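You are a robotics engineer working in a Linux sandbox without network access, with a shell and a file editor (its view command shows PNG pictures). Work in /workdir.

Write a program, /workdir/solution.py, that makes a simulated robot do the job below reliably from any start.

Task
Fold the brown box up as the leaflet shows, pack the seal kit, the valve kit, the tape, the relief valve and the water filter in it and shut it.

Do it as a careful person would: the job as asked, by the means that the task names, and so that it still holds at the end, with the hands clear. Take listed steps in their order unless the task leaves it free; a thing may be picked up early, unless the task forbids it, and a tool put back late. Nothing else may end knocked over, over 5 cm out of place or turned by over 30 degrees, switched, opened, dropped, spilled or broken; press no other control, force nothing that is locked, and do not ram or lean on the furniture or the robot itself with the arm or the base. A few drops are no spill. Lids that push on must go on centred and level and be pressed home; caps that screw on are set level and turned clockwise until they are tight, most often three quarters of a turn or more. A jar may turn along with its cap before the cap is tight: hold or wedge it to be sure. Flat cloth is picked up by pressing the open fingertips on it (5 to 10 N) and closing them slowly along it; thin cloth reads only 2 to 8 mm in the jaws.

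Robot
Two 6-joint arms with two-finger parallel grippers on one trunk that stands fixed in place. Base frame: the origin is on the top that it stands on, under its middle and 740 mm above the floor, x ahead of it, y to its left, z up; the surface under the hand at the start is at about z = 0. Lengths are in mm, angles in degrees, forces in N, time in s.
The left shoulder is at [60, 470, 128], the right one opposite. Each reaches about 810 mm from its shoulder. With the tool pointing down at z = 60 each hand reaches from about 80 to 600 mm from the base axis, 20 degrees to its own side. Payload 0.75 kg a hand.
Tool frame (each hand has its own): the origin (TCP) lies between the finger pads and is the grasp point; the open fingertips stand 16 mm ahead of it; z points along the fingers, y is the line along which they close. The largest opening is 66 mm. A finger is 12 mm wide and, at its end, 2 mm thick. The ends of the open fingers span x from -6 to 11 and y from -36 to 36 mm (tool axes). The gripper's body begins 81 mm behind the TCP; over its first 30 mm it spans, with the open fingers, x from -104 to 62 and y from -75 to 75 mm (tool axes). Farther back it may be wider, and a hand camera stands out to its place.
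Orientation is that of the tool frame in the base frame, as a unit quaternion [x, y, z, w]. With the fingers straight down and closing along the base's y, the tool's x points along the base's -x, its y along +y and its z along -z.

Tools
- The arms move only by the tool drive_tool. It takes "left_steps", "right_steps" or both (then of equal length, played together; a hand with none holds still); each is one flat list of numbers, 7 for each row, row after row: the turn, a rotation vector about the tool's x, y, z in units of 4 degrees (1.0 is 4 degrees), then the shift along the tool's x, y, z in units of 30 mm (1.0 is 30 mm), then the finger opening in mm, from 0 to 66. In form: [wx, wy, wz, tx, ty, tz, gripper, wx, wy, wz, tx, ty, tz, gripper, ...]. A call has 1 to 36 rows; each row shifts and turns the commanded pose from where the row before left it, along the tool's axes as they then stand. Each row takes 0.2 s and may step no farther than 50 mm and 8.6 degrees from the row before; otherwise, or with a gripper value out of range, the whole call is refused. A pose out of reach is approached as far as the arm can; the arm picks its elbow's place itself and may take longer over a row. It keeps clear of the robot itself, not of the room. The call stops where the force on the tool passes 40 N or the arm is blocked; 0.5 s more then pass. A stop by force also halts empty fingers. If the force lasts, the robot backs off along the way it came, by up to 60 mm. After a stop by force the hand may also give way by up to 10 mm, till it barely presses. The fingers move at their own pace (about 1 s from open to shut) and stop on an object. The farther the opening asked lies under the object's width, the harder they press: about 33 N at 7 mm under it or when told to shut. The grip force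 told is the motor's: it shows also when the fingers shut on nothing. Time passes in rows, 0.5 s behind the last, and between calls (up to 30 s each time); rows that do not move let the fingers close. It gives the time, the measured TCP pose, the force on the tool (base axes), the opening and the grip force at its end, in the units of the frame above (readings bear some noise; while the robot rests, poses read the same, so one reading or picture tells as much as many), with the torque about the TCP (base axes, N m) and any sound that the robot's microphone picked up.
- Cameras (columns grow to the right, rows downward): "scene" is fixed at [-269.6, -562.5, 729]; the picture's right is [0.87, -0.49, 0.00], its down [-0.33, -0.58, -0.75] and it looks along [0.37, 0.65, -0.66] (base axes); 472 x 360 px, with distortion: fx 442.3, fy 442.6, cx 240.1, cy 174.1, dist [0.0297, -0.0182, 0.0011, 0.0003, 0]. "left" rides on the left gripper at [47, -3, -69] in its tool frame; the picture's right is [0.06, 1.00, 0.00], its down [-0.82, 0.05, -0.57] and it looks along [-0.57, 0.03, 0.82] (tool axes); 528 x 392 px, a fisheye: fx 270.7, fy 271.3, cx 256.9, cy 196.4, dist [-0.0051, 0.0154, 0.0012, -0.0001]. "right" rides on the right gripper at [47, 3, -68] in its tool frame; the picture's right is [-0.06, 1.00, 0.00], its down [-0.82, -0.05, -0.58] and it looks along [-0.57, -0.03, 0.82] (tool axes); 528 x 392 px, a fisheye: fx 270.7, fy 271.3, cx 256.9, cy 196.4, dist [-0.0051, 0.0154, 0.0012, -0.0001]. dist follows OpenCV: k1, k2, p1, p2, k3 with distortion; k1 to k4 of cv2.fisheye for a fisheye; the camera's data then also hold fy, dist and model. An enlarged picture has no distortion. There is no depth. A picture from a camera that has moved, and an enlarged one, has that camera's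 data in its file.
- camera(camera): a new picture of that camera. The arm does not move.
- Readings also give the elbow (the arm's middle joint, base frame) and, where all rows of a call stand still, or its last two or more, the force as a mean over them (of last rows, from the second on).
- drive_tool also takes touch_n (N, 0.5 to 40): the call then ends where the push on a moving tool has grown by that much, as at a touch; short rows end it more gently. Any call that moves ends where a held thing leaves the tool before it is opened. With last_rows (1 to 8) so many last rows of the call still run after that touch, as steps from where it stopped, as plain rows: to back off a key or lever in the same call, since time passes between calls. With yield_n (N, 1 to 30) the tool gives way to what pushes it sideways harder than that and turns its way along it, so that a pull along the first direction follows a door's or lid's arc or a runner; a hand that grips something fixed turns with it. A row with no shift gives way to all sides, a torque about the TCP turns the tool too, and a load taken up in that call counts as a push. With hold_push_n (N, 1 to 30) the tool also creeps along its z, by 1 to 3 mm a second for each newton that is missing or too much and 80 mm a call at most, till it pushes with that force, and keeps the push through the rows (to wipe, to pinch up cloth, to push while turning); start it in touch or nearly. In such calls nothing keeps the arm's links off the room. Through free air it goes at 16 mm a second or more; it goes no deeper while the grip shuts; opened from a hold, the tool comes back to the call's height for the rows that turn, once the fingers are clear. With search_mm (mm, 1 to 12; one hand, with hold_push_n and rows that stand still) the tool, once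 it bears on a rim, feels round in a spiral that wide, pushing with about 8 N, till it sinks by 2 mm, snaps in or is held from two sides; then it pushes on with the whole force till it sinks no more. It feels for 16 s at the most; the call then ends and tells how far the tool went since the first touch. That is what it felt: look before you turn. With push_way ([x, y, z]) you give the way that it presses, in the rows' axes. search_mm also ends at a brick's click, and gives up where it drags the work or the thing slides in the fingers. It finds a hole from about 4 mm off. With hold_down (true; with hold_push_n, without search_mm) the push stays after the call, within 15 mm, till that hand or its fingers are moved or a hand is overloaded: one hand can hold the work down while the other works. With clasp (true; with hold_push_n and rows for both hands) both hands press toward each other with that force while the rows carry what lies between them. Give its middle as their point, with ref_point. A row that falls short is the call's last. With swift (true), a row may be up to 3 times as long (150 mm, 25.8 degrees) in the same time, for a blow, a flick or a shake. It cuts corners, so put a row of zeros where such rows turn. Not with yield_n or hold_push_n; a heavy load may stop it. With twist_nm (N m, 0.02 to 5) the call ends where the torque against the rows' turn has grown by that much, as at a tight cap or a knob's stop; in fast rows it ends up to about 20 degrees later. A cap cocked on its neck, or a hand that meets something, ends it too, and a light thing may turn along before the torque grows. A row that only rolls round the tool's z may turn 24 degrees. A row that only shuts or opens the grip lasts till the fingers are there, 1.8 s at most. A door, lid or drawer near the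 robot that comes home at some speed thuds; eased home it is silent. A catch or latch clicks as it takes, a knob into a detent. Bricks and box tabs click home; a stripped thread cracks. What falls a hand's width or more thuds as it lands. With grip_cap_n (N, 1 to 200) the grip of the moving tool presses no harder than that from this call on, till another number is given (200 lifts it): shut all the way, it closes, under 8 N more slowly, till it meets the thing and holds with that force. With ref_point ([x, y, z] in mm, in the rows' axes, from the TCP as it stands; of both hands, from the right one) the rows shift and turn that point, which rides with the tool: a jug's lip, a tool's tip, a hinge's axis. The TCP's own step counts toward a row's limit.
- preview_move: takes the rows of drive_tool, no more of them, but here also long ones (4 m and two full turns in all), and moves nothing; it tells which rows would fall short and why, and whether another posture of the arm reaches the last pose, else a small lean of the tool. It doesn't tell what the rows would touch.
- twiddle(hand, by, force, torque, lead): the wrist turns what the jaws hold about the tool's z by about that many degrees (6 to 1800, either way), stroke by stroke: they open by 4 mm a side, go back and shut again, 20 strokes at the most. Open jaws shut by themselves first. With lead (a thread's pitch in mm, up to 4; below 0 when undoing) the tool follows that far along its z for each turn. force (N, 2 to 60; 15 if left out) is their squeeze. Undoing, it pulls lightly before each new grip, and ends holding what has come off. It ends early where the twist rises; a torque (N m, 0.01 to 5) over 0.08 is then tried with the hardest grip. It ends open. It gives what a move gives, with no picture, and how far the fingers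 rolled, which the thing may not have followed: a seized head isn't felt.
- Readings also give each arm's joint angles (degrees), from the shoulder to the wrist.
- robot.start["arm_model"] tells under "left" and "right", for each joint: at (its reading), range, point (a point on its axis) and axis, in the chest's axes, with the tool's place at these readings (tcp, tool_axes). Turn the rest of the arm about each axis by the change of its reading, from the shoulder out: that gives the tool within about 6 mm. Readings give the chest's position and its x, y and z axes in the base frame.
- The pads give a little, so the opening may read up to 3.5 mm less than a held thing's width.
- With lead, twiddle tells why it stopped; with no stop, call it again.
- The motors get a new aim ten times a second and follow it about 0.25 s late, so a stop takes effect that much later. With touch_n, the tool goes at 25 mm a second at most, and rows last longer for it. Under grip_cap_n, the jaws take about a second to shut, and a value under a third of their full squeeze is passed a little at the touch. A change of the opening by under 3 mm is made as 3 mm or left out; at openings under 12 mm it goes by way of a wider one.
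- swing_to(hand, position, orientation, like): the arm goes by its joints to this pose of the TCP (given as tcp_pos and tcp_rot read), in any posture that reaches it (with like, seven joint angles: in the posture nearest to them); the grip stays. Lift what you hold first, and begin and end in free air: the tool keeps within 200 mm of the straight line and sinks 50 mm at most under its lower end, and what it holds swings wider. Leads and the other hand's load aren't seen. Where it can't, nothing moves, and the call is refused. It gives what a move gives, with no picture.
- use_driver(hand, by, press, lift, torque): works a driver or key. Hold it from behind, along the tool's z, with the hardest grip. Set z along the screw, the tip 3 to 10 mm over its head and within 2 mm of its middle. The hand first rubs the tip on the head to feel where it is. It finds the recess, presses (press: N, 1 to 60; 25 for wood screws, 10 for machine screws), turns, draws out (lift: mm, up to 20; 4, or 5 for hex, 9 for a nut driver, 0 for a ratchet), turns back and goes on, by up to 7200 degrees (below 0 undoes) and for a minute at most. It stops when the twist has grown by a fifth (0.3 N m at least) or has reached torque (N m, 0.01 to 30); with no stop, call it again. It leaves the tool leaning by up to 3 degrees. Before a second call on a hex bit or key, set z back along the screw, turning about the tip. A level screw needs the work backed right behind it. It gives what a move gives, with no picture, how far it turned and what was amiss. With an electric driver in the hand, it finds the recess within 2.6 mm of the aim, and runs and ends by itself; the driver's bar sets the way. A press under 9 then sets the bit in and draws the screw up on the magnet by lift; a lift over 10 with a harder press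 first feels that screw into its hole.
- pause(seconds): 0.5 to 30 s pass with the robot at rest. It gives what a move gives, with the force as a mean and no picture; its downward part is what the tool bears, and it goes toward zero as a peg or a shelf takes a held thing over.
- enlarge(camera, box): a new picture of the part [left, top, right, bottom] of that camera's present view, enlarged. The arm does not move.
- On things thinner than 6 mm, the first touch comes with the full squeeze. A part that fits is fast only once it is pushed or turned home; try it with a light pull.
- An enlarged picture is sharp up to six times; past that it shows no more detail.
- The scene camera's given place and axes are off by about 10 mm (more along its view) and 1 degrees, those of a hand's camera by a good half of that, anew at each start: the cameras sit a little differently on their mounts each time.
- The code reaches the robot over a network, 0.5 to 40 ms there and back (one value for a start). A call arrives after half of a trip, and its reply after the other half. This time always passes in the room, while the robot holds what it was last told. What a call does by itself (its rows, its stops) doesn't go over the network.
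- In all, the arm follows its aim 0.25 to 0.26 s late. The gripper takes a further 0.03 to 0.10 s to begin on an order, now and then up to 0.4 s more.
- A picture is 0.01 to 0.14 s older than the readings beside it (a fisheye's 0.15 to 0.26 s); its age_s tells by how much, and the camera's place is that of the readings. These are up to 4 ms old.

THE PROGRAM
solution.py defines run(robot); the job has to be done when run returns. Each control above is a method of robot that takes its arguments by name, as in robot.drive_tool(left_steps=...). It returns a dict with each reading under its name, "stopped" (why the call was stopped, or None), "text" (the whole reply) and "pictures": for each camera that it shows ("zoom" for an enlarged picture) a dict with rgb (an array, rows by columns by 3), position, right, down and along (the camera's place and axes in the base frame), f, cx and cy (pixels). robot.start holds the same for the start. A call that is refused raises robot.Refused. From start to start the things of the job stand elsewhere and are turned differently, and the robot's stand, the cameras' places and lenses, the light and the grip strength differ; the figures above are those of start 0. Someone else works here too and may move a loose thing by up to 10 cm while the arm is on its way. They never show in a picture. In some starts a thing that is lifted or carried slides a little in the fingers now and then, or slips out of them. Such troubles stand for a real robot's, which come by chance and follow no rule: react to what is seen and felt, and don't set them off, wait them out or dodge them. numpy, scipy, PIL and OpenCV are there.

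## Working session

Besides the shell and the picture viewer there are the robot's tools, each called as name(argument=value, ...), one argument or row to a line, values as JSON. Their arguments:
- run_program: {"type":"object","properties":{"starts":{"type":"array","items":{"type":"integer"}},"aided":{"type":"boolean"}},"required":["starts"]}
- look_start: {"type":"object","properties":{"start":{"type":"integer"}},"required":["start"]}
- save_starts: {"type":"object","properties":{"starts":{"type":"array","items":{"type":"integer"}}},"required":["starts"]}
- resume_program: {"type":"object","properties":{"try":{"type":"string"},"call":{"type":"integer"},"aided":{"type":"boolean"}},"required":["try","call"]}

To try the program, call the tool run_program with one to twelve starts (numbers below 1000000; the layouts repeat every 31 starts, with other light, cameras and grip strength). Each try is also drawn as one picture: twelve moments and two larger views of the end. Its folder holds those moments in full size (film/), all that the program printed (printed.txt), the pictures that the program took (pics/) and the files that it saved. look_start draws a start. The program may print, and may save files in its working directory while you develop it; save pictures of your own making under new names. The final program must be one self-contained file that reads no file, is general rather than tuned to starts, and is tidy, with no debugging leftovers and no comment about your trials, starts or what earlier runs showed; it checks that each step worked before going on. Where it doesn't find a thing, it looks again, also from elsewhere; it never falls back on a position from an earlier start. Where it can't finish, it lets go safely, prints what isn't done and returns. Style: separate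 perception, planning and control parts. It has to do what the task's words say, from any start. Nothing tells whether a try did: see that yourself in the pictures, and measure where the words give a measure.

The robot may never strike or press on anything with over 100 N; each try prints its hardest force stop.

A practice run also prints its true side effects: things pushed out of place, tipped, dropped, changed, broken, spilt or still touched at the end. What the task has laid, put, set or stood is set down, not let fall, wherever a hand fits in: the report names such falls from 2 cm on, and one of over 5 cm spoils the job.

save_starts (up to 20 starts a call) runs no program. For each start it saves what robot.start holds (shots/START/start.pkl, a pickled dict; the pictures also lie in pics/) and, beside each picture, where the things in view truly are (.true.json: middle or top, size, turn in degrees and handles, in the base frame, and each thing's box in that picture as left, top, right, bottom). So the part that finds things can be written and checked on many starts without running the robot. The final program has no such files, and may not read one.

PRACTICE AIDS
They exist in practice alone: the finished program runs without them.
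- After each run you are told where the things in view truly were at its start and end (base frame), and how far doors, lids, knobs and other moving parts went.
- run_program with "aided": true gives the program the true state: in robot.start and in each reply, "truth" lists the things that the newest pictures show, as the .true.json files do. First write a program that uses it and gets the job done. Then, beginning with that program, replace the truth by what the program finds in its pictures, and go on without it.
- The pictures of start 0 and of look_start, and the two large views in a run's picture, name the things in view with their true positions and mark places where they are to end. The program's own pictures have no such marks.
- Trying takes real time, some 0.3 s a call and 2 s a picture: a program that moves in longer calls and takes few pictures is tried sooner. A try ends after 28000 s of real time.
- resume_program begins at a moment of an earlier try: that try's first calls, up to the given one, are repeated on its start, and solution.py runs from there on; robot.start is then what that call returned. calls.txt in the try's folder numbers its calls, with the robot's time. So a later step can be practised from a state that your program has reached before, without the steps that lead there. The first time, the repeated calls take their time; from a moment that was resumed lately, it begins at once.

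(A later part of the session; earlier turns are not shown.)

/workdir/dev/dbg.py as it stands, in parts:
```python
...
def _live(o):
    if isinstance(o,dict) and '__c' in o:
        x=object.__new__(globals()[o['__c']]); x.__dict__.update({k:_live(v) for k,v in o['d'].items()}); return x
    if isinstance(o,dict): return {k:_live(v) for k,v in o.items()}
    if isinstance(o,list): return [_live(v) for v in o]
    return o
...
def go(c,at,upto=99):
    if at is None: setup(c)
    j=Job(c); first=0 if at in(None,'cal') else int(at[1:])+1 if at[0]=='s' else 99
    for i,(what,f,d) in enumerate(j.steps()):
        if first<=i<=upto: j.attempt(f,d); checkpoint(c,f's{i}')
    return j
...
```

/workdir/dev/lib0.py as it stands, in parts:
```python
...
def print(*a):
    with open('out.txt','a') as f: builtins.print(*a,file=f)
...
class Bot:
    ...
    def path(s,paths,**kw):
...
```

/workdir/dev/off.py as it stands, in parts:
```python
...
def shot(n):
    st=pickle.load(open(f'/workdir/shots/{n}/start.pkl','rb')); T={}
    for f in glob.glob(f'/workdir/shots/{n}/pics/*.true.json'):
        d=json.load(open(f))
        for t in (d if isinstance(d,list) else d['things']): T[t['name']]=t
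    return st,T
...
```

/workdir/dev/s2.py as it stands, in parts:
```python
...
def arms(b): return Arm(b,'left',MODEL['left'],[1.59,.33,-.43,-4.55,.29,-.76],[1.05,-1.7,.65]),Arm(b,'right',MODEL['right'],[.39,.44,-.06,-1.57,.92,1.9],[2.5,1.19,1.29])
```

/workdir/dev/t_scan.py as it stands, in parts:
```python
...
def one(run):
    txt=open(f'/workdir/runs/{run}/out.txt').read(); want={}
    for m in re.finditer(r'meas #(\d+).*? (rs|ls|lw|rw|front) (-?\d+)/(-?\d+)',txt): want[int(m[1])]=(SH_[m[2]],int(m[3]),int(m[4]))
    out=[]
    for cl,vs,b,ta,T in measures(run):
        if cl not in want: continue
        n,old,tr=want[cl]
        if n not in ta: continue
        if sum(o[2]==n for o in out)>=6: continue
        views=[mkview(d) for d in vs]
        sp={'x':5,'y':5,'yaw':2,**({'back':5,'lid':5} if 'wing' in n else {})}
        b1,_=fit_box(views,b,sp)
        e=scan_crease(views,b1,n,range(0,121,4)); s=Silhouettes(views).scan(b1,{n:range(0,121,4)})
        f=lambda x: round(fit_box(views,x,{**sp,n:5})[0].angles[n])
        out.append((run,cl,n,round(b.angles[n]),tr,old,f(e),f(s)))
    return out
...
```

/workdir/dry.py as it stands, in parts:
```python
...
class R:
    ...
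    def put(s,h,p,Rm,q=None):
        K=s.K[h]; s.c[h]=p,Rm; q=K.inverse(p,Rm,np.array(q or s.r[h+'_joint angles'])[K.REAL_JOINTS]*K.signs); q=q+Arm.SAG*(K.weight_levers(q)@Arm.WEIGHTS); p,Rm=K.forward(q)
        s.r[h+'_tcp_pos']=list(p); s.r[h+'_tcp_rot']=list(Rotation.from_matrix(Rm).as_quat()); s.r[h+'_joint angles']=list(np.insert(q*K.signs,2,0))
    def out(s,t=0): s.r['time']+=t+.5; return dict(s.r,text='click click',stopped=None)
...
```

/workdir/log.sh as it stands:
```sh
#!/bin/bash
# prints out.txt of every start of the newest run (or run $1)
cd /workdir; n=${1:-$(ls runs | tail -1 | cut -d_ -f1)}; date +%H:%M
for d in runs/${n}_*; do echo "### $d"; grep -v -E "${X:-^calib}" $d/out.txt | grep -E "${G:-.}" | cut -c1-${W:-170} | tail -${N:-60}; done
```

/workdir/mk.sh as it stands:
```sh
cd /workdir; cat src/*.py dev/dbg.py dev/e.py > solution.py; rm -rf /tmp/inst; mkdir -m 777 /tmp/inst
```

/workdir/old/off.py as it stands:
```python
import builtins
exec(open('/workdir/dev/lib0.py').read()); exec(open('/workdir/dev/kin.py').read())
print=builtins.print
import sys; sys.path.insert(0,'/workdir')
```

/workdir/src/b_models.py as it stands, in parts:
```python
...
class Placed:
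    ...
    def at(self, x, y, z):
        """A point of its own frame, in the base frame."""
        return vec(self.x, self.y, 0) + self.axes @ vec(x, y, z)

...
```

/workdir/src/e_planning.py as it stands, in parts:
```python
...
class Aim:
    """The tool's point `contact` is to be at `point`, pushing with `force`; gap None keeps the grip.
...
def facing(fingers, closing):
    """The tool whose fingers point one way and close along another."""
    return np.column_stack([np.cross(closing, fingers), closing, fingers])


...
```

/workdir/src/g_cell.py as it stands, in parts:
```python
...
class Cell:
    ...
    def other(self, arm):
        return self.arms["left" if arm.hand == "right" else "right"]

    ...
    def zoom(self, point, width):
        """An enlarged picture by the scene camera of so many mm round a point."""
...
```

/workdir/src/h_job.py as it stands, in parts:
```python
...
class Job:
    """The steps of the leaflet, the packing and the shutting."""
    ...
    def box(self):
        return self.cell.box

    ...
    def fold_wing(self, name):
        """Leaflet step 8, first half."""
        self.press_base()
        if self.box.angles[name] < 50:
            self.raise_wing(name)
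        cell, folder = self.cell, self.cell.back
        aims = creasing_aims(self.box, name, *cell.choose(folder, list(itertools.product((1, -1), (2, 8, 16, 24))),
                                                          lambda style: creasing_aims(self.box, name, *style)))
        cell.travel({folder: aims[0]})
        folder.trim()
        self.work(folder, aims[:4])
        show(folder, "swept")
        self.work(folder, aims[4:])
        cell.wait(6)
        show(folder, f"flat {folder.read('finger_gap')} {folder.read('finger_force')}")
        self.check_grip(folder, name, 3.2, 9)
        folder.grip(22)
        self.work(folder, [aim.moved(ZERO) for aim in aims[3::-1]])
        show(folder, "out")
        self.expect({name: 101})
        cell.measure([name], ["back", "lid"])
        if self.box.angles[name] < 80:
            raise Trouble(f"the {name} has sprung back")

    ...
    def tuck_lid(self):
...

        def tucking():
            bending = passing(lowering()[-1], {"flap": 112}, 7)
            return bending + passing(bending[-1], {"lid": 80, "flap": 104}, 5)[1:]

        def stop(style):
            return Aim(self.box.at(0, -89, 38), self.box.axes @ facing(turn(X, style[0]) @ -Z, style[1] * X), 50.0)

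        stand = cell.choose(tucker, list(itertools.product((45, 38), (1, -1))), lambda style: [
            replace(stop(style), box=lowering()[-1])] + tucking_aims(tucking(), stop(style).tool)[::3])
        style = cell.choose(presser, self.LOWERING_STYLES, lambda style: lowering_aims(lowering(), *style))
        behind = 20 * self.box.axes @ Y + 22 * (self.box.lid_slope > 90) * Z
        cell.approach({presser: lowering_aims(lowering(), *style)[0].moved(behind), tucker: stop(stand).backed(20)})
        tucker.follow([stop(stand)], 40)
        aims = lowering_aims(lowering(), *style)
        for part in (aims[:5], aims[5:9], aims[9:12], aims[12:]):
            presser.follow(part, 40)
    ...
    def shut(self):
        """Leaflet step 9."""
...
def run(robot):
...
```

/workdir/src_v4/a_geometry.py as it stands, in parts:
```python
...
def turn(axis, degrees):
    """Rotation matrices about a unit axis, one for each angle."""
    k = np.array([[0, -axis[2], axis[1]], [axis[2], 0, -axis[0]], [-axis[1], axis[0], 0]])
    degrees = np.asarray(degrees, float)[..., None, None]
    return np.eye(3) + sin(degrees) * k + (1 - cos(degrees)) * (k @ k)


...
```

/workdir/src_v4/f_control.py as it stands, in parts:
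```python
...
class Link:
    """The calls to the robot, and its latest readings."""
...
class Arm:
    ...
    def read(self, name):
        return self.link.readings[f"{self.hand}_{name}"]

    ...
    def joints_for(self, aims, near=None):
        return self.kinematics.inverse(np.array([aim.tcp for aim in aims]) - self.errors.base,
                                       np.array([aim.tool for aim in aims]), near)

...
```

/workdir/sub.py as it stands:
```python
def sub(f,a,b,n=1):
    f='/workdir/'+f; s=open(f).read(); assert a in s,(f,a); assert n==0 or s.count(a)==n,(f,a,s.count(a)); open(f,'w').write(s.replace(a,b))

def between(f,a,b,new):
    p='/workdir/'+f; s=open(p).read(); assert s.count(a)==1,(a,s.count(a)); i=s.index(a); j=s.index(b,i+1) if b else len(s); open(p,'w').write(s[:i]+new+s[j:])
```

```bash
cd /workdir && cat > dev/ck.py <<'EOF'
# load a checkpoint of a real run into a dry robot: c,j=ck('062_start221','s19')
import sys,re as _re
_argv=sys.argv; sys.argv=['x']; exec(open('/workdir/dry.py').read()); sys.argv=_argv
def note(*a): print(*a)
def ck(run,name):
    l=[l for l in open(f'/workdir/runs/{run}/out.txt') if l.startswith(f'CHECKPOINT {name} ')][0].split()
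    n=int(run.split('start')[1]); fs=sorted(glob.glob(f'/tmp/ck/{float(l[5]):.1f}_*.pkl'),key=os.path.getmtime)
    nm,calls,p,fh,t,_=[x for x in (pickle.load(open(f,'rb')) for f in fs) if x[0]==name and x[1]==int(l[3])][-1]
    T.clear(); T.update(t); c=_live(p); st,_=shot(n if os.path.exists(f'/workdir/shots/{n}') else n%31); r=R(st); c.link=Link(r)
    for h,a in c.arms.items():
        a.link=c.link; c.link.arms.append(a); a.load=None; r.K[h]=a.kinematics; r.put(h,*a.commanded,list(np.insert(a.q*a.kinematics.signs,2,0)))
    c.link.readings=r.out(); c.scene.maps={}; c.front=c.arms[fh]; c.back=c.other(c.front); CELL[0]=c
    return c,Job(c)
EOF
./mk.sh; cat > /tmp/t.py <<'EOF'
exec(open('/workdir/dev/ck.py').read())
c,j=ck('062_start221','s19'); print(c.box, c.front.errors.joints, c.front.kinematics.low, c.front.kinematics.high, c.front.kinematics.shoulder,c.back.kinematics.shoulder)
os.environ['CH']='4'
try: j.shut()
except Trouble as t: print(t)
b=c.box
for st in itertools.product((45,38,30),(1,-1)):
    a=Aim(b.at(0, -89, 38), b.axes @ facing(turn(X, st[0]) @ -Z, st[1] * X), 50.0); print(st,c.front.joints_for([a]))
EOF
python3 /tmp/t.py
```

```text
Box(x=np.float64(188.60746193377744), y=np.float64(35.97952582758379), yaw=np.float64(-7.742042330146584), angles={'front': 90, 'rim': 82, 'inner': 98, 'back': np.float64(26.8249065881633), 'lid': np.float64(8.140586464511147), 'flap': np.float64(71.96370471342554), 'right side': 92, 'right wing': np.float64(102.53685894090249), 'right back ear': 89, 'right front ear': 89, 'left side': 92, 'left wing': np.float64(102.38223043694998), 'left back ear': 89, 'left front ear': 89}, tip=0.0, z=np.float64(0.0)) [ 0.1 -0.2  0.2 -2.   3.   0.1] [-175.  -104.    23.2 -175.  -105.  -175. ] [175.  70. 178. 175. 126. 175.] [  59.9 -470.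   128.1] [ 59.9 470.  128.1]
(45, 1)
why r thing39:-1/e-100 ./e-4 ./e-100 ./e-100 ./e-100
(45, -1)
why r ./e-100 ./e-4 ./e-4 ./e-100 ./e-100
(38, 1)
why r thing39:16/e-100 . ./e-2 ./e-2 ./e-3
(38, -1)
why r ./e-100 . . . ./e-3
merit -84.3 (38, -1)
the right hand has no room to work
(45, 1) [[ 69.9   5.8 135.1 120.7  10.1  50.1]]
(45, -1) [[  70.1    5.7  134.   115.     9.5 -123.9]]
(38, 1) [[ 70.7   5.7 130.2  46.6   9.8 124.6]]
(38, -1) [[ 70.9   5.8 129.   42.1  10.4 -50.6]]
(30, 1) [[ 71.6   6.9 123.9  15.5  20.3 156.2]]
(30, -1) [[ 71.8   7.3 122.6  14.6  21.2 -22.8]]
```

```bash
cd /workdir && python3 - <<'EOF'
from sub import sub
sub('src/h_job.py',"itertools.product((45, 38), (1, -1))","itertools.product((45, 38, 31, 25), (1, -1))",1)
sub('src/h_job.py',"itertools.product((1, -1), (2, 8, 16, 24))","itertools.product((1, -1), (2, 8))",1)
EOF
./mk.sh; sed -i "s/os.environ\['CH'\]='4'/os.environ['CH']='8'/; /^b=c.box/,\$d" /tmp/t.py; python3 /tmp/t.py | cut -c1-170 | tail -n +2
```

```text
(45, 1)
why r thing39:-1/e-100 ./e-4 ./e-100 ./e-100 ./e-100
(45, -1)
why r ./e-100 ./e-4 ./e-4 ./e-100 ./e-100
(38, 1)
why r thing39:16/e-100 . ./e-2 ./e-2 ./e-3
(38, -1)
why r ./e-100 . . . ./e-3
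(31, 1)
why r ./e-2 . . . .
(31, -1)
why r ./e-2 . . . .
(25, 1)
why r box37:17 . . . .
(25, -1)
why r . . . . .
merit 16.2 (25, -1)
(1, 10, 0)
why l . . . . . . . . . . . . .
(1, 10, -10)
why l . . . . . . . . . . ./e-2 ./e-3 ./e-3
(1, 10, 10)
why l . . . . . . . . . . . . .
(1, 10, -20)
why l box37:15 . . . . . . . ./e-2 ./e-3 ./e-100 ./e-100 ./e-100
(1, 10, 20)
why l box39:17 . . . . . . . . . . . .
(1, 0, 0)
why l . . . . . . . . . . . . .
(1, 0, -10)
why l box37:13 . . . . . . . . . ./e-2 ./e-3 ./e-3
(1, 0, 10)
why l box39:18 . . . . . . . . . . . .
merit 16.5 (1, 0, 0)
part   #6 l (-5.1 62.6 169.8) e(-5.1 -3.8 -1.0) F(0 0 -0) g15 [195 36 -8] rim~80 inner~99 back~21 lid~12 flap~62 rw~103 lw~102
part   #7 l (1.2 43.4 110.0) e(1.2 1.3 -1.2) F(0 0 -0) g66 [195 36 -8] rim~80 inner~99 back~21 lid~12 flap~62 rw~103 lw~102
part   #8 l (-3.6 33.1 85.9) e(-3.6 -0.7 -1.5) F(0 0 -0) g66 [195 36 -8] rim~80 inner~99 back~21 lid~12 flap~62 rw~103 lw~102
part   #9 l (4.1 21.4 89.4) e(4.1 -4.8 6.2) F(0 0 -0) g66 [195 36 -8] rim~80 inner~99 back~21 lid~12 flap~62 rw~103 lw~102
tucked #11 r (-0.6 -57.4 89.1) e(-0.6 4.2 -4.7) F(-0 0 0) g50 [195 36 -8] rim~80 inner~99 back~21 lid~12 flap~62 rw~103 lw~102
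in     #12 l (-3.3 30.2 60.3) e(-3.3 5.1 -5.8) F(0 0 -0) g66 [195 36 -8] rim~80 inner~99 back~21 lid~12 flap~62 rw~103 lw~102
home   #14 l (-2.2 31.3 49.1) e(-2.2 6.0 -6.0) F(0 0 -0) g66 [195 36 -8] rim~80 inner~99 back~21 lid~12 flap~62 rw~103 lw~102
```

```bash
cd /workdir && python3 - <<'EOF'
from sub import sub
sub('src/h_job.py',"itertools.product((45, 38, 31, 25), (1, -1))","itertools.product((45, 38, 56, 31), (1, -1))",1)
EOF
cat > dev/e.py <<'EOF'
_show=show
def show(arm,tag='',only=None):
    if tag in('part','tucked','in','home'): CELL[0].zoom(CELL[0].box.at(0,0,60),400)
    _show(arm,tag,only)
def exp(c,at):
    j=go(c,at)
EOF
./mk.sh; python3 /tmp/t.py | grep -E '^merit|Trace|Error'
```

```text
merit 14.1 (31, -1)
merit 16.5 (1, 0, 0)
```

resume_program(
  try="062_start221",
  call=712,
  aided=true,
)

```text
start 221: the program ran to its end; ended at 1152 s after 41 calls; force stops 1, the hardest at 45 N; side effects: none; picture: runs/063_start221/film.png
truly, at the start (base frame, mm): brown box middle [56.0, 180.0, 2.0], turned 6.0 degrees; seal kit middle [27.0, -151.0, 22.0], turned 3.0 degrees; brown box inside top [55.0, 182.0, 3.0], turned 6.0 degrees; valve kit middle [36.0, -251.0, 22.0], turned 8.0 degrees; tape middle [127.0, -142.0, 21.0], turned -85.0 degrees; relief valve middle [141.0, -241.0, 23.0], turned -85.0 degrees; water filter middle [221.0, -183.0, 23.0], turned 5.0 degrees; brown box right lid wing middle [154.0, 407.0, 2.0], turned to 0.0 degrees (shut 90.0, open 0.0); brown box right back ear middle [176.0, 302.0, 2.0], turned to 0.0 degrees (shut 90.0, open 0.0); brown box right side middle [188.0, 195.0, 2.0], turned to 0.0 degrees (shut 90.0, open 0.0); box leaflet middle [450.0, 85.0, 133.0], turned -98.0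 degrees; brown box lid middle [33.0, 390.0, 2.0], turned to 0.0 degrees (shut 90.0, open 0.0); spares board middle [116.0, -193.0, 6.0], turned -85.0 degrees; orange t-shirt middle [617.0, -284.0, 46.0], its own corners (two of the hem, then the upper outer ends) [[518.0, -241.0, 2.0], [550.0, -259.0, 1.0], [520.0, -323.0, 30.0], [520.0, -309.0, 4.0]], the middle of its top edge [675.0, -305.0, 79.0], 12% lying open; brown box back wall middle [44.0, 288.0, 2.0], turned to -0.0 degrees (shut 90.0, open 0.0)
truly, at the end (base frame, mm): brown box middle [198.0, 34.0, 2.0], turned -7.0 degrees; brown box back wall middle [208.0, 116.0, 28.0], turned to 87.8 degrees (shut 90.0, open 0.0); spares board middle [116.0, -193.0, 6.0], turned -85.0 degrees; brown box left back ear middle [131.0, 121.0, 28.0], turned to 89.5 degrees (shut 90.0, open 0.0); brown box wall top middle [189.0, -44.0, 55.0], turned to 79.9 degrees (shut 90.0, open 0.0); brown box lid middle [199.0, 41.0, 52.0], turned to 94.0 degrees (shut 90.0, open 0.0); brown box front wall middle [188.0, -47.0, 28.0], turned to 89.6 degrees (shut 90.0, open 0.0); brown box inner wall middle [189.0, -40.0, 30.0], turned to 99.2 degrees (shut 90.0, open 0.0); brown box lid flap middle [190.0, -35.0, 27.0], turned to 85.8 degrees (shut 90.0, open 0.0); brown box left lid wing middle [102.0, 50.0, 32.0], turned to 101.7 degrees (shut 90.0, open 0.0); brown box left side middle [93.0, 47.0, 28.0], turned to 90.6 degrees (shut 90.0, open 0.0); brown box right lid wing middle [295.0, 27.0, 32.0], turned to 103.2 degrees (shut 90.0, open 0.0); box leaflet middle [450.0, 85.0, 133.0], turned -98.0 degrees; brown box right side middle [303.0, 21.0, 28.0], turned to 91.2 degrees (shut 90.0, open 0.0)
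truly, parts that move: brown box right lid wing turns from 90 (shut) to 0 (open) degrees: 0 at the start, 0 to 172 on the way, 103.2 at the end; brown box right back ear turns from 90 (shut) to 0 (open) degrees: 0 at the start, -66.5 to 152.3 on the way, 89.5 at the end; brown box right side turns from 90 (shut) to 0 (open) degrees: 0 at the start, 0 to 157.2 on the way, 91.2 at the end; brown box lid turns from 90 (shut) to 0 (open) degrees: 0 at the start, -0.7 to 94 on the way, 94 at the end; brown box back wall turns from 90 (shut) to 0 (open) degrees: -0 at the start, -0.4 to 90.5 on the way, 87.8 at the end; brown box right front ear turns from 90 (shut) to 0 (open) degrees: -0 at the start, -66.5 to 148.8 on the way, 89.6 at the end; brown box front wall turns from 90 (shut) to 0 (open) degrees: -0 at the start, -1.6 to 90.3 on the way, 89.6 at the end; brown box wall top turns from 90 (shut) to 0 (open) degrees: -0 at the start, -0.1 to 97.6 on the way, 79.9 at the end
```

```bash
cd /workdir && W=200 ./log.sh
```

```text
21:35
### runs/063_start221
RESUMED s19 /tmp/ck/1095.2_195_245_277_191_93_99.pkl [1095.2  194.6  245.5  276.5  190.6   93.1   99.3]
meas #717 t1101 [ 1.  -1.9  0.9] back 25/21 lid 8/12
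merit 14.1 (31, -1)
merit 16.5 (1, 0, 0)
meas #724 t1109 [-1.4 -0.3  0.8]
part   #727 l (-0.7 63.6 173.6) e(-0.7 -3.5 2.0) F(1 -0 4) g15 [196 40 -7] rim=80 inner=99 back~21 lid=23 flap=64 rw=103 lw=102
part   #729 l (-1.4 41.4 114.7) e(-1.4 -0.7 3.0) F(-0 0 5) g66 [196 41 -7] rim=80 inner=99 back=90 lid=36 flap~64 rw~103 lw~102
part   #731 l (-0.9 33.4 86.9) e(-0.9 -0.4 -0.5) F(0 0 6) g66 [196 41 -7] rim=80 inner=99 back=90 lid=59 flap=64 rw~103 lw~102
part   #733 l (0.5 29.3 81.9) e(0.5 3.1 -1.3) F(-5 11 5) g66 [196 41 -7] rim=80 inner=99 back=90 lid=65 flap=64 rw~103 lw~102
meas #738 t1128 [-0.2 -3.3 -0.2] lid 65/65 flap 69/64
tucked #740 r (2.9 -61.0 93.0) e(2.9 0.6 -0.7) F(1 -11 -0) g50 [197 38 -7] rim=80 inner=99 back=90 lid=65 flap=120 rw~103 lw~102
in     #742 l (2.5 23.6 70.9) e(2.5 -1.5 4.8) F(-1 6 14) g66 [198 34 -7] rim=80 inner=99 back=90 lid=76 flap=116 rw~103 lw~102
home   #745 l (2.8 24.9 56.0) e(2.8 -0.4 0.8) F(1 1 6) g66 [198 34 -7] rim=80 inner=99 back=88 lid=94 flap=86 rw~103 lw~102
meas #752 t1150 [-0.7  0.4 -0.1] lid 91/94
CHECKPOINT s20 call 753 t 1151.7 [198 34 -7] rim=80 inner=99 back=88 lid=94 flap~86 rw~103 lw~102
real 112 cpu 6 [198 34 -7] rim=80 inner=99 back=88 lid=94 flap~86 rw~103 lw~102
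```

View /workdir/runs/063_start221/film.png

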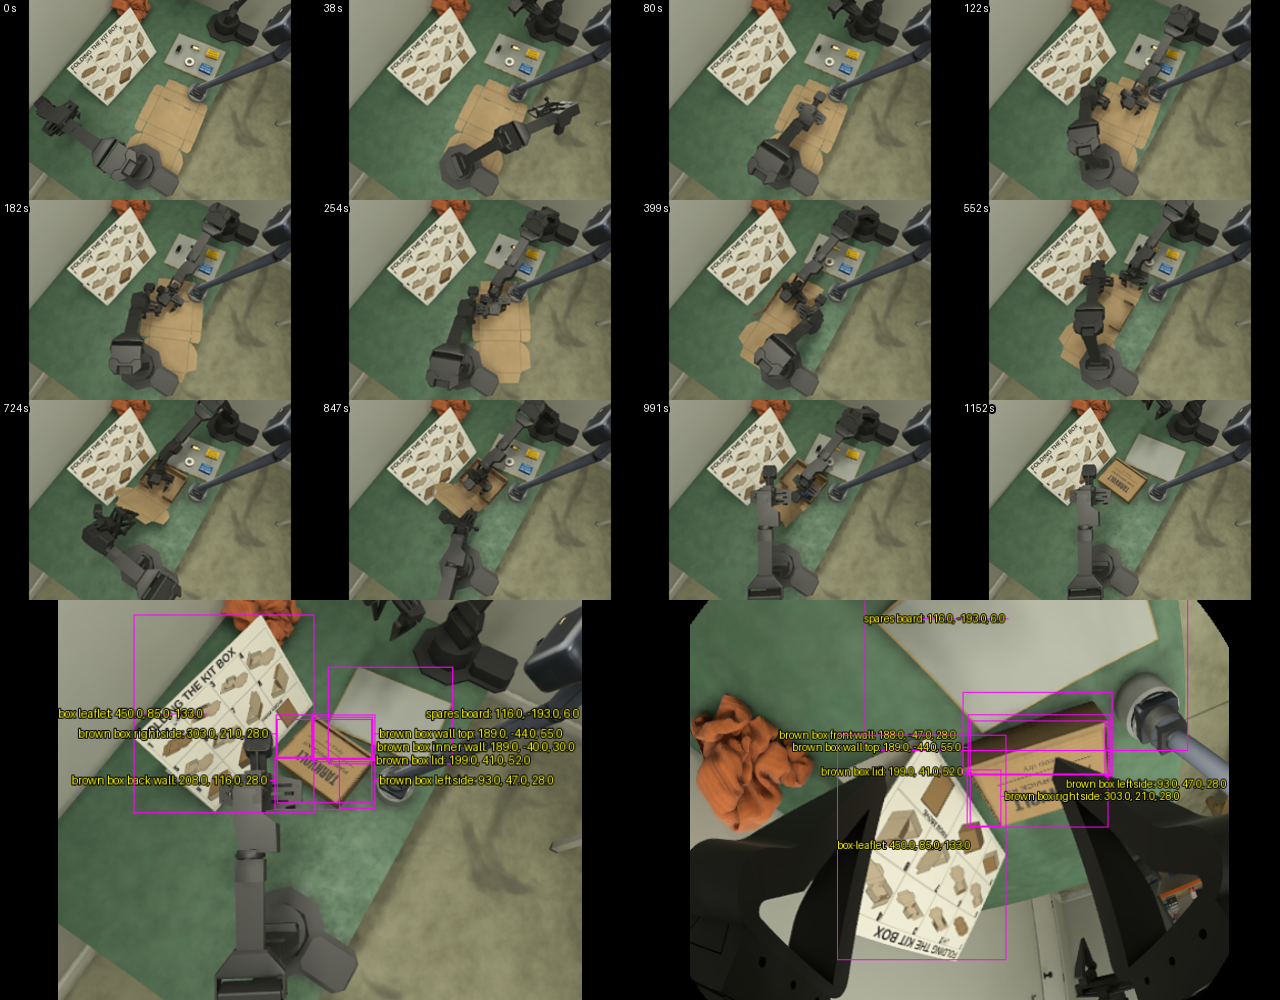

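```bash
cd /workdir; cut -c1-220 runs/062_start49/out.txt | head -70; ls runs/063_start221 runs/063_start221/film
```

```text
calib [113, 128, 108, 69, 127, 78, 61, 99] 0.23
ready [-0.9  1.   0.6] ('leaflet', array([-1.2,  2.8,  0.7])) ('board', array([1.8, 1.8, 0.1]))
CHECKPOINT cal call 35 t 98.1 [60 172 -20] 
meas #40 t102 [-0.1 -1.  -0. ]
drawn  #42 l (11.4 21.0 5.1) e(1.2 2.6 1.3) F(-1 -3 4) g66 [70 175 -19] 
meas #47 t109 [-0.  -0.9 -0.4]
CHECKPOINT s0 call 48 t 111.3 [71 174 -19] 
pair 9.0 16.0 11.6
pair -63.9 -84.3 17.3
meas #54 t123 [ 0.  -1.  -0.3]
meas #59 t127 [ 0.3 -0.4 -0.4]
down   #60 l (166.6 -14.1 1.1) e(0.8 0.9 1.1) F(-0 0 14) g65 [71 174 -19] 
  ! ['stopped in row 4 (left hand): the arm was blocked (arm near the other arm); the commanded pose is now the measured one']
TROUBLE #61 stopped in row 4 (left hand): the arm was blocked (arm near the other arm); the commanded  | play < work < lift_edge < fold_side [71 174 -19] 
meas #71 t138 [ 1.  -0.7 -0.5] rs -1/0
pair 9.2 17.7 12.9
pair -63.2 -83.3 16.4
meas #78 t146 [ 0.9 -0.6 -0.5]
meas #83 t150 [ 0.8 -0.8 -0.6]
down   #84 l (166.3 -15.2 -0.3) e(1.0 -0.2 0.9) F(-0 1 14) g65 [70 177 -19] 
  ! ['stopped in row 4 (left hand): the arm was blocked (hand on something outside); the commanded pose is now the measured one']
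TROUBLE #85 stopped in row 4 (left hand): the arm was blocked (hand on something outside); the command | play < work < lift_edge < fold_side [70 177 -19] 
meas #95 t161 [ 0.1 -0.7 -0.7] rs -1/0
pair 9.3 17.6 7.9
pair -63.1 -83.2 16.4
meas #103 t171 [-0.1 -0.9 -0.7]
meas #108 t175 [ 0.2 -1.2 -0.7]
down   #109 l (164.8 16.0 -0.0) e(-0.6 1.0 1.1) F(-0 -1 16) g65 [71 179 -19] 
  ! ['stopped in row 5 (left hand): the arm was blocked (hand on something outside); the commanded pose is now the measured one']
TROUBLE #110 stopped in row 5 (left hand): the arm was blocked (hand on something outside); the command | play < work < lift_edge < fold_side [68 179 -19] 
meas #120 t186 [ 0.4 -1.3 -0.2] rs -2/0
pair 9.4 15.9 16.7
pair -63.7 -84.0 16.5
meas #128 t200 [ 0.4 -1.  -0.3]
meas #133 t204 [ 0.2 -1.2 -0.3]
down   #134 l (165.7 15.7 -1.1) e(0.7 0.7 1.0) F(-2 -0 14) g65 [68 180 -19] 
push   #135 l (155.4 17.7 -0.7) e(-4.2 2.7 0.4) F(21 -0 -2) g66 [65 181 -18] 
lift   #136 l (133.9 24.4 30.1) e(-9.3 9.4 -11.0) F(16 -1 -4) g64 [65 182 -18] rs=1
meas #141 t216 [ 0.1 -1.7 -0.5] rs 3/1
down   #142 l (169.0 17.5 3.7) e(2.4 2.5 1.0) F(1 2 17) g65 [65 182 -18] rs=1
  ! ['left hand out of reach, approached as far as the arm can: row 5 (row 5: the arm would meet the other arm; short by 4.0 mm and 1.0 degrees)']
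push   #143 l (159.1 17.2 4.1) e(-0.6 2.2 0.4) F(22 -4 -3) g66 [64 182 -18] rs=1
  ! ['left hand out of reach, approached as far as the arm can: row 1 (row 1: the arm would meet the other arm; short by 7.0 mm and 1.0 degrees)']
lift   #145 l (139.6 29.1 26.1) e(-3.7 14.1 -14.9) F(20 -2 -3) g66 [51 188 -14] rs=26
meas #150 t228 [ 0.3 -0.6 -0.2] rs 7/7
down   #151 l (177.2 16.8 7.9) e(9.6 1.8 1.0) F(3 -1 28) g65 [51 187 -14] rs=7
  ! ['left hand out of reach, approached as far as the arm can: row 5 (row 5: the arm would meet the other arm; short by 5.0 mm and 1.0 degrees)']
push   #152 l (161.8 16.3 8.2) e(2.3 1.3 0.3) F(23 -3 13) g66 [52 187 -14] rs=7
  ! ['left hand out of reach, approached as far as the arm can: row 1 (row 1: the arm would meet the other arm; short by 12.0 mm and 1.0 degrees)']
TROUBLE #153 a move fell short | play < work < lift_edge < fold_side [52 187 -14] rs=7
meas #163 t241 [-0.  -1.  -0.6] rs 9/8
pair 10.1 17.6 15.7
pair -63.8 -84.1 16.8
meas #170 t248 [-0.  -1.3 -0.6]
meas #175 t252 [ 0.1 -1.3 -0.6]
down   #176 l (166.6 14.3 9.4) e(-1.3 -0.7 1.1) F(-1 1 20) g65 [61 190 -14] rs=8
push   #177 l (157.3 17.8 9.6) e(-2.0 2.8 0.3) F(25 0 3) g65 [58 192 -13] rs=9
lift   #178 l (131.8 23.1 30.9) e(-11.4 8.1 -10.3) F(15 -0 -5) g66 [40 196 -11] rs=32 ls=1
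meas #183 t261 [ 0.4 -2.  -0.7] rs 12/11
down   #184 l (168.2 14.7 12.1) e(-0.1 -0.3 1.2) F(-0 2 20) g65 [40 197 -11] rs=11
push   #185 l (157.5 18.7 12.2) e(-1.5 3.7 0.1) F(28 -2 3) g64 [38 197 -11] rs=13 ls=1
lift   #186 l (129.2 20.7 35.2) e(-14.0 5.7 -6.0) F(10 -1 0) g66 [30 199 -10] rs=50 ls=1
  ! ['stopped in row 9 (left hand): the force on the tool passed its limit at 40 N (the readings are from after the stop) (hand on the other arm); the commanded pose is now the measured one']
TROUBLE #187 stopped in row 9 (left hand): the force on the tool passed its limit at 40 N (the readings | play < work < lift_edge < fold_side [30 199 -10] rs=22 ls=1
EXC play:1491 < work:1850 < lift_edge:1866 < fold_side:1924 < attempt:2375 < go:2502 < exp:2529 < run:2471 <run_path>.Trouble: stopped in row 9 (left hand): the force on the tool passed its limit at 40 N (the readings ar
real 670 cpu 41 [30 199 -10] rs=22 ls=1
runs/063_start221:
calls.txt
film
film.png
log.pkl
out.txt
pics
printed.txt
solution.py

runs/063_start221/film:
00_0s.png
01_38s.png
02_80s.png
03_122s.png
04_182s.png
05_254s.png
06_399s.png
07_552s.png
08_724s.png
09_847s.png
10_991s.png
11_1152s.png
```

```bash
cd /workdir && d=$(ls -d runs/060_* | head -1) && sed -n '/^def exp/,$p' $d/solution.py | cut -c1-200; for d in runs/060_*; do echo $d; grep -v -E '^(calib|ready|CHECK|meas|pair|real)' $d/out.txt | cut -c1-110 | head -14; done | head -70
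```

```text
def exp(c,at):
    if at is None: setup(c)
    j=Job(c); name=f"{j.far} side"
    def motion(style):
        aims=lifting_aims(j.box,name,name,*style,48,(20,17))[::4]+folding_aims(j.box.folded({name:24}),name,*style,156)[:4:3]
        return [aims[0].moved(28*Z)]+aims
    spots=[PANELS[name].spot(-i,a,CARD) for i in (90,105) for a in (-15,0,15)]
    f,(along,side)=j.take_stand(list(itertools.product((0,-15,15),(1,-1))),motion,spots,28,[j.box],[])
    checkpoint(c,'held')
    V=dict(base=dict(level=1),p18=dict(press=18),p5=dict(press=4),l0=dict(lean=0,press=16),l24=dict(lean=24,press=16),fast=dict(press=16,speed=50),
           s27=dict(press=14,sq=27),s13=dict(press=14,sq=13),yaw=dict(press=16,yaw=15),tilt=dict(press=16,tilt=10),l5=dict(lean=5,press=16))
    for rep in range(2):
      for tag,v in V.items():
        v={**dict(lean=12,press=10,sq=20,speed=15,level=0,yaw=0,tilt=0),**v}
        box=j.box; edge=PANELS[name].spot(PANELS[name].width(along),along); start=box.point(name,edge); o=box.axes@vec(*PANELS[name].outward,0)
        tool=turn(o,v['tilt'])@turn(Z,v['yaw'])@across(box,name,v['lean'],side)
        down=Aim(start,tool,OPEN,-v['press']*Z-v['sq']*o,TIP+side*OPEN/2*Y,10)
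        a0=down.moved(6*o,force=-10*Z,speed=15)
        f.follow([a0.moved(5*Z),a0]); lv=np.clip(f.miss()[2],-2,3)*Z; z0=f.miss()[2]; F0=f.read('wrist_force')[2]
        j.work(f,[replace(down,point=down.point+lv)]); z1=f.miss()[2]; F1=f.read('wrist_force')[2]; a1=true_angles()[name]
        aims=[]
        for b in (6,12):
            bent=box.folded({name:b}); out,inner=bent.directions(name)
            aims.append(replace(down,point=bent.point(name,edge)+lv,force=b/20*4*inner-v['sq']*out,speed=v['speed']))
        j.work(f,aims); z2=f.pose(down.contact).point[2]-z0; a2=true_angles()[name]; c.wait(1); a3=true_angles()[name]; z3=f.pose(down.contact).point[2]-z0
        note(f"{tag:5} z0 {z0:.1f} F{F0:.0f} dz {z1-z0:.1f} F{F1:.0f} a{a1:.1f} | z {z2:.1f} slip {z2-53*sin(a2):.1f} {z3-53*sin(a3):.1f}")
        if a3>3: j.work(f,[replace(down,point=down.point+lv,speed=30),a0.moved(6*o+Z),a0.moved(6*o+12*Z)])
        else: j.work(f,[aims[-1].moved(10*Z),a0.moved(6*o+20*Z)])
      c.measure()
runs/060_start100
base  z0 0.9 F11 dz -0.8 F-1 a0.0 | z 11.8 slip 0.2 0.2
p18   z0 1.1 F14 dz -0.9 F0 a0.0 | z 13.9 slip 13.8 13.9
p5    z0 0.9 F15 dz -0.8 F-3 a0.1 | z 12.1 slip 0.1 0.1
l0    z0 4.0 F20 dz -3.1 F3 a0.1 | z 6.9 slip 6.8 7.1
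l24   z0 1.5 F13 dz -1.4 F2 a0.0 | z 14.0 slip 14.0 14.2
fast  z0 1.0 F15 dz -0.7 F1 a0.0 | z 12.8 slip 12.8 13.0
s27   z0 1.1 F13 dz -0.9 F1 a-0.0 | z 11.1 slip 0.1 0.1
s13   z0 1.0 F14 dz -0.8 F4 a0.1 | z 12.1 slip 11.6 12.6
yaw   z0 0.9 F11 dz -0.9 F2 a0.6 | z 5.6 slip 4.4 4.7
tilt  z0 1.9 F15 dz -1.7 F0 a1.2 | z 4.0 slip 2.9 3.5
l5    z0 0.7 F14 dz -0.3 F5 a1.2 | z 10.0 slip -0.6 -0.6
base  z0 0.9 F15 dz -0.7 F-1 a1.1 | z 11.9 slip -0.9 -0.8
p18   z0 1.0 F13 dz -0.8 F3 a1.1 | z 11.5 slip -0.8 -0.9
p5    z0 0.8 F15 dz -0.6 F-3 a1.2 | z 10.7 slip -0.6 -0.6
runs/060_start105
base  z0 0.3 F12 dz 0.1 F-1 a0.0 | z 12.4 slip 0.6 13.4
p18   z0 0.3 F16 dz -0.1 F2 a0.1 | z 10.7 slip 0.3 0.6
p5    z0 0.4 F16 dz -0.1 F-1 a0.1 | z 11.6 slip 0.2 0.1
l0    z0 3.0 F19 dz -2.8 F-2 a0.2 | z 12.0 slip 11.8 12.0
l24   z0 0.8 F11 dz -0.4 F2 a0.2 | z 13.0 slip 0.2 15.5
fast  z0 0.1 F13 dz 0.3 F-1 a0.0 | z 11.0 slip 0.5 0.5
s27   z0 0.6 F13 dz -0.5 F8 a0.2 | z 10.5 slip 0.1 0.1
s13   z0 0.2 F13 dz 0.2 F1 a0.0 | z 12.9 slip 12.8 13.1
yaw   z0 0.4 F12 dz -0.2 F2 a0.2 | z 10.9 slip -0.3 -0.2
tilt  z0 1.6 F15 dz -1.5 F6 a0.4 | z 11.8 slip -0.4 -0.4
l5    z0 0.2 F12 dz 0.1 F7 a0.4 | z 11.3 slip -0.1 -0.1
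base  z0 0.4 F11 dz -0.3 F1 a0.3 | z 11.7 slip 0.1 0.1
p18   z0 0.5 F10 dz -0.5 F0 a0.2 | z 11.4 slip -0.1 -0.1
p5    z0 0.3 F9 dz -0.1 F0 a0.2 | z 11.8 slip 0.1 0.2
runs/060_start49
base  z0 0.7 F10 dz -0.5 F-3 a0.1 | z 11.9 slip 11.8 11.9
p18   z0 0.7 F12 dz -0.3 F2 a0.2 | z 12.7 slip 0.3 0.3
p5    z0 0.9 F12 dz 1.3 F-2 a2.4 | z 13.1 slip -0.1 -0.1
l0    z0 3.4 F20 dz -3.1 F1 a0.2 | z 3.4 slip 3.4 3.7
l24   z0 1.1 F12 dz -0.8 F0 a0.0 | z 13.3 slip 13.1 13.2
fast  z0 0.7 F14 dz -0.2 F2 a0.2 | z 12.1 slip 0.2 0.2
s27   z0 0.6 F14 dz -0.2 F0 a0.2 | z 12.2 slip 0.4 0.3
s13   z0 0.9 F14 dz -0.7 F3 a0.2 | z 9.9 slip 9.1 9.5
yaw   z0 0.8 F15 dz -0.8 F2 a0.9 | z 2.4 slip 1.5 1.9
tilt  z0 1.6 F12 dz -1.3 F5 a0.9 | z 4.2 slip 3.3 3.8
l5    z0 0.4 F15 dz -0.2 F2 a0.9 | z 3.4 slip 2.5 3.1
base  z0 0.8 F13 dz -0.7 F-3 a0.9 | z 11.0 slip -0.5 -0.4
p18   z0 0.9 F12 dz -0.6 F3 a1.3 | z 9.8 slip -1.2 -0.8
p5    z0 0.8 F14 dz -0.7 F-3 a1.3 | z 10.0 slip -0.9 -0.9
```

```bash
cd /workdir && for d in runs/062_start{100,105,109,120,245,31}; do echo $d; awk '/CHECKPOINT s3 /{exit} /^(drawn|push|lift|TROUBLE|CHECKPOINT (cal|s2))/' $d/out.txt | sed -E 's/ \([-0-9. ]+\) e/ e/' | cut -c1-100; done
```

```text
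runs/062_start100
CHECKPOINT cal call 38 t 104.8 [32 149 0] 
drawn  #45 l e(3.1 1.9 0.9) F(-1 -5 3) g66 [76 173 2] 
TROUBLE #50 the blank has not come along | draw_out [76 173 2] 
drawn  #66 l e(3.1 -0.3 1.0) F(-2 -6 3) g66 [92 182 3] 
push   #84 l e(-5.7 1.4 0.5) F(22 -4 1) g66 [88 180 4] 
lift   #85 l e(-25.8 1.4 -6.1) F(3 -3 -1) g66 [93 180 4] rs=3
push   #92 l e(-5.2 2.3 0.3) F(22 -2 -0) g66 [89 180 5] rs=3
lift   #93 l e(-18.2 1.4 -4.5) F(9 -5 -1) g66 [88 179 5] rs=60
CHECKPOINT s2 call 129 t 213.4 [169 208 0] rs=93 rbe=-37 rfe=-37
push   #141 l e(5.0 1.4 -0.1) F(-21 -6 -1) g66 [174 208 0] rs=93 rbe=-37 rfe=-37 lbe=1
lift   #142 l e(21.6 2.6 -2.1) F(-2 -1 -4) g66 [170 208 0] rs=93 rbe~-37 rfe=-37 ls=4 lbe=1
push   #149 l e(3.3 1.4 0.6) F(-21 -5 -1) g66 [174 209 0] rs=92 rbe~-37 rfe=-37 ls=5
lift   #150 l e(12.0 1.7 -2.7) F(-5 -2 -4) g66 [175 209 0] rs=92 rbe~-37 rfe=-37 ls=57
runs/062_start105
CHECKPOINT cal call 37 t 91.0 [67 179 26] 
push   #50 l e(-6.2 2.2 0.3) F(18 -2 -2) g66 [61 174 27] 
lift   #51 l e(-19.6 3.9 -2.8) F(1 1 -4) g66 [64 172 27] rs=1
push   #58 l e(-0.3 1.8 0.3) F(22 -4 -0) g66 [63 172 27] rs=1
lift   #59 l e(-9.6 1.5 -1.3) F(6 -1 -2) g66 [60 169 28] rs=55
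push   #66 l e(-22.8 2.9 1.0) F(6 -2 0) g66 [60 169 28] rs=50
lift   #67 l e(-12.9 5.1 -8.6) F(4 -3 -15) g66 [61 169 28] rs=65
CHECKPOINT s2 call 102 t 172.5 [139 202 -4] rs=94 rbe=-39 rfe=-39
push   #114 l e(2.6 -0.5 0.2) F(-21 -3 -3) g66 [140 201 -4] rs=94 rbe=-39 rfe=-39
lift   #115 l e(21.5 2.1 -3.3) F(-1 -1 -4) g66 [134 202 -3] rs=94 rbe=-39 rfe=-39 ls=5
push   #122 l e(5.9 -0.2 0.8) F(-20 -5 -1) g66 [137 202 -4] rs=94 rbe~-39 rfe=-39 ls=6
lift   #123 l e(13.1 0.8 -2.5) F(-7 -1 -4) g66 [139 202 -4] rs=94 rbe~-39 rfe=-39 ls=56
runs/062_start109
CHECKPOINT cal call 29 t 68.5 [192 -58 170] 
push   #42 r e(1.6 -2.5 -7.8) F(-31 -14 -7) g66 [192 -59 170] 
TROUBLE #43 stopped in row 1 (right hand): the arm was blocked (hand on something outside); the comm
push   #67 r e(4.0 -1.4 -4.5) F(-27 -8 -4) g66 [193 -58 170] ls=2
lift   #68 r e(31.5 -9.1 -12.5) F(-10 -12 -4) g66 [193 -58 170] ls=79
CHECKPOINT s2 call 103 t 151.8 [171 -214 180] front=1 rfe=1 ls=93 lbe=-38 lfe=-38
push   #115 r e(-3.9 0.8 1.0) F(20 -5 -4) g66 [174 -213 -180] rs=1 rfe=1 ls=93 lbe=-38 lfe=-38
lift   #116 r e(-6.7 1.4 0.8) F(10 0 -0) g66 [175 -213 -180] rs=50 rfe=1 ls=93 lbe=-38 lfe=-38
runs/062_start120
CHECKPOINT cal call 32 t 72.0 [74 145 0] 
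push   #46 l e(-4.9 -2.5 0.6) F(23 -6 -4) g66 [71 143 0] 
lift   #47 l e(-8.9 -2.8 2.3) F(12 -5 4) g66 [71 143 0] rs=53
CHECKPOINT s2 call 83 t 141.8 [160 211 2] rs=92 rbe=-36 rfe=-36
push   #95 l e(2.7 -0.1 1.0) F(-22 -6 -3) g66 [163 210 1] rs=92 rbe=-36 rfe=-36 ls=1
lift   #96 l e(0.9 -0.1 -2.5) F(-13 1 2) g66 [163 210 1] rs=92 rbe=-36 rfe=-36 ls=45
runs/062_start245
CHECKPOINT cal call 38 t 110.4 [43 183 -5] 
drawn  #45 l e(3.1 -0.6 1.5) F(-1 -5 3) g66 [65 186 -3] 
push   #64 l e(-4.7 3.3 0.3) F(22 -1 -1) g66 [62 187 -2] 
lift   #65 l e(-23.4 0.2 -5.6) F(4 -5 -1) g66 [74 188 -1] rs=3
push   #72 l e(-4.3 1.4 0.0) F(23 -2 -1) g66 [71 189 0] rs=3
lift   #73 l e(-12.1 2.4 -2.9) F(10 -3 0) g66 [70 189 0] rs=56
CHECKPOINT s2 call 108 t 200.5 [165 215 2] rs=93 rbe=-38 rfe=-38
push   #122 l e(5.5 -0.5 0.4) F(-19 -3 -2) g66 [170 214 2] rs=93 rbe~-38 rfe=-38
TROUBLE #123 stopped in row 8 (left hand): the arm was blocked (hand on something outside); the comm
push   #147 l e(2.9 2.1 0.0) F(-22 -4 2) g66 [178 220 2] rs=92 rbe~-38 rfe=-38 ls=3
lift   #148 l e(5.5 2.7 -1.3) F(-7 1 -1) g66 [180 220 1] rs=92 rbe~-38 rfe=-38 ls=49
runs/062_start31
CHECKPOINT cal call 35 t 83.7 [79 160 8] 
push   #48 l e(-5.9 0.9 0.5) F(21 -3 -1) g66 [75 160 9] 
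lift   #49 l e(-25.3 -0.3 -3.7) F(1 -2 -3) g66 [83 160 10] rs=3
push   #56 l e(-4.3 1.0 0.5) F(23 -3 0) g66 [81 160 10] rs=3
lift   #57 l e(-17.2 0.4 -3.7) F(5 -3 -4) g66 [78 159 11] rs=59
CHECKPOINT s2 call 92 t 157.2 [154 205 -2] rs=92 rbe=-35 rfe=-35
push   #104 l e(3.6 1.1 0.1) F(-21 -4 -3) g66 [158 204 -2] rs=91 rbe=-35 rfe=-35
lift   #105 l e(22.7 3.5 -3.7) F(-1 1 -4) g66 [161 204 -2] rs=91 rbe~-35 rfe=-34 ls=6 lbe=1
push   #112 l e(2.4 0.2 0.9) F(-21 -4 -1) g66 [163 204 -2] rs=91 rbe~-35 rfe=-34 ls=7
lift   #113 l e(14.3 2.1 -2.2) F(-5 -0 -5) g66 [165 204 -3] rs=91 rbe~-35 rfe=-33 ls=60
```

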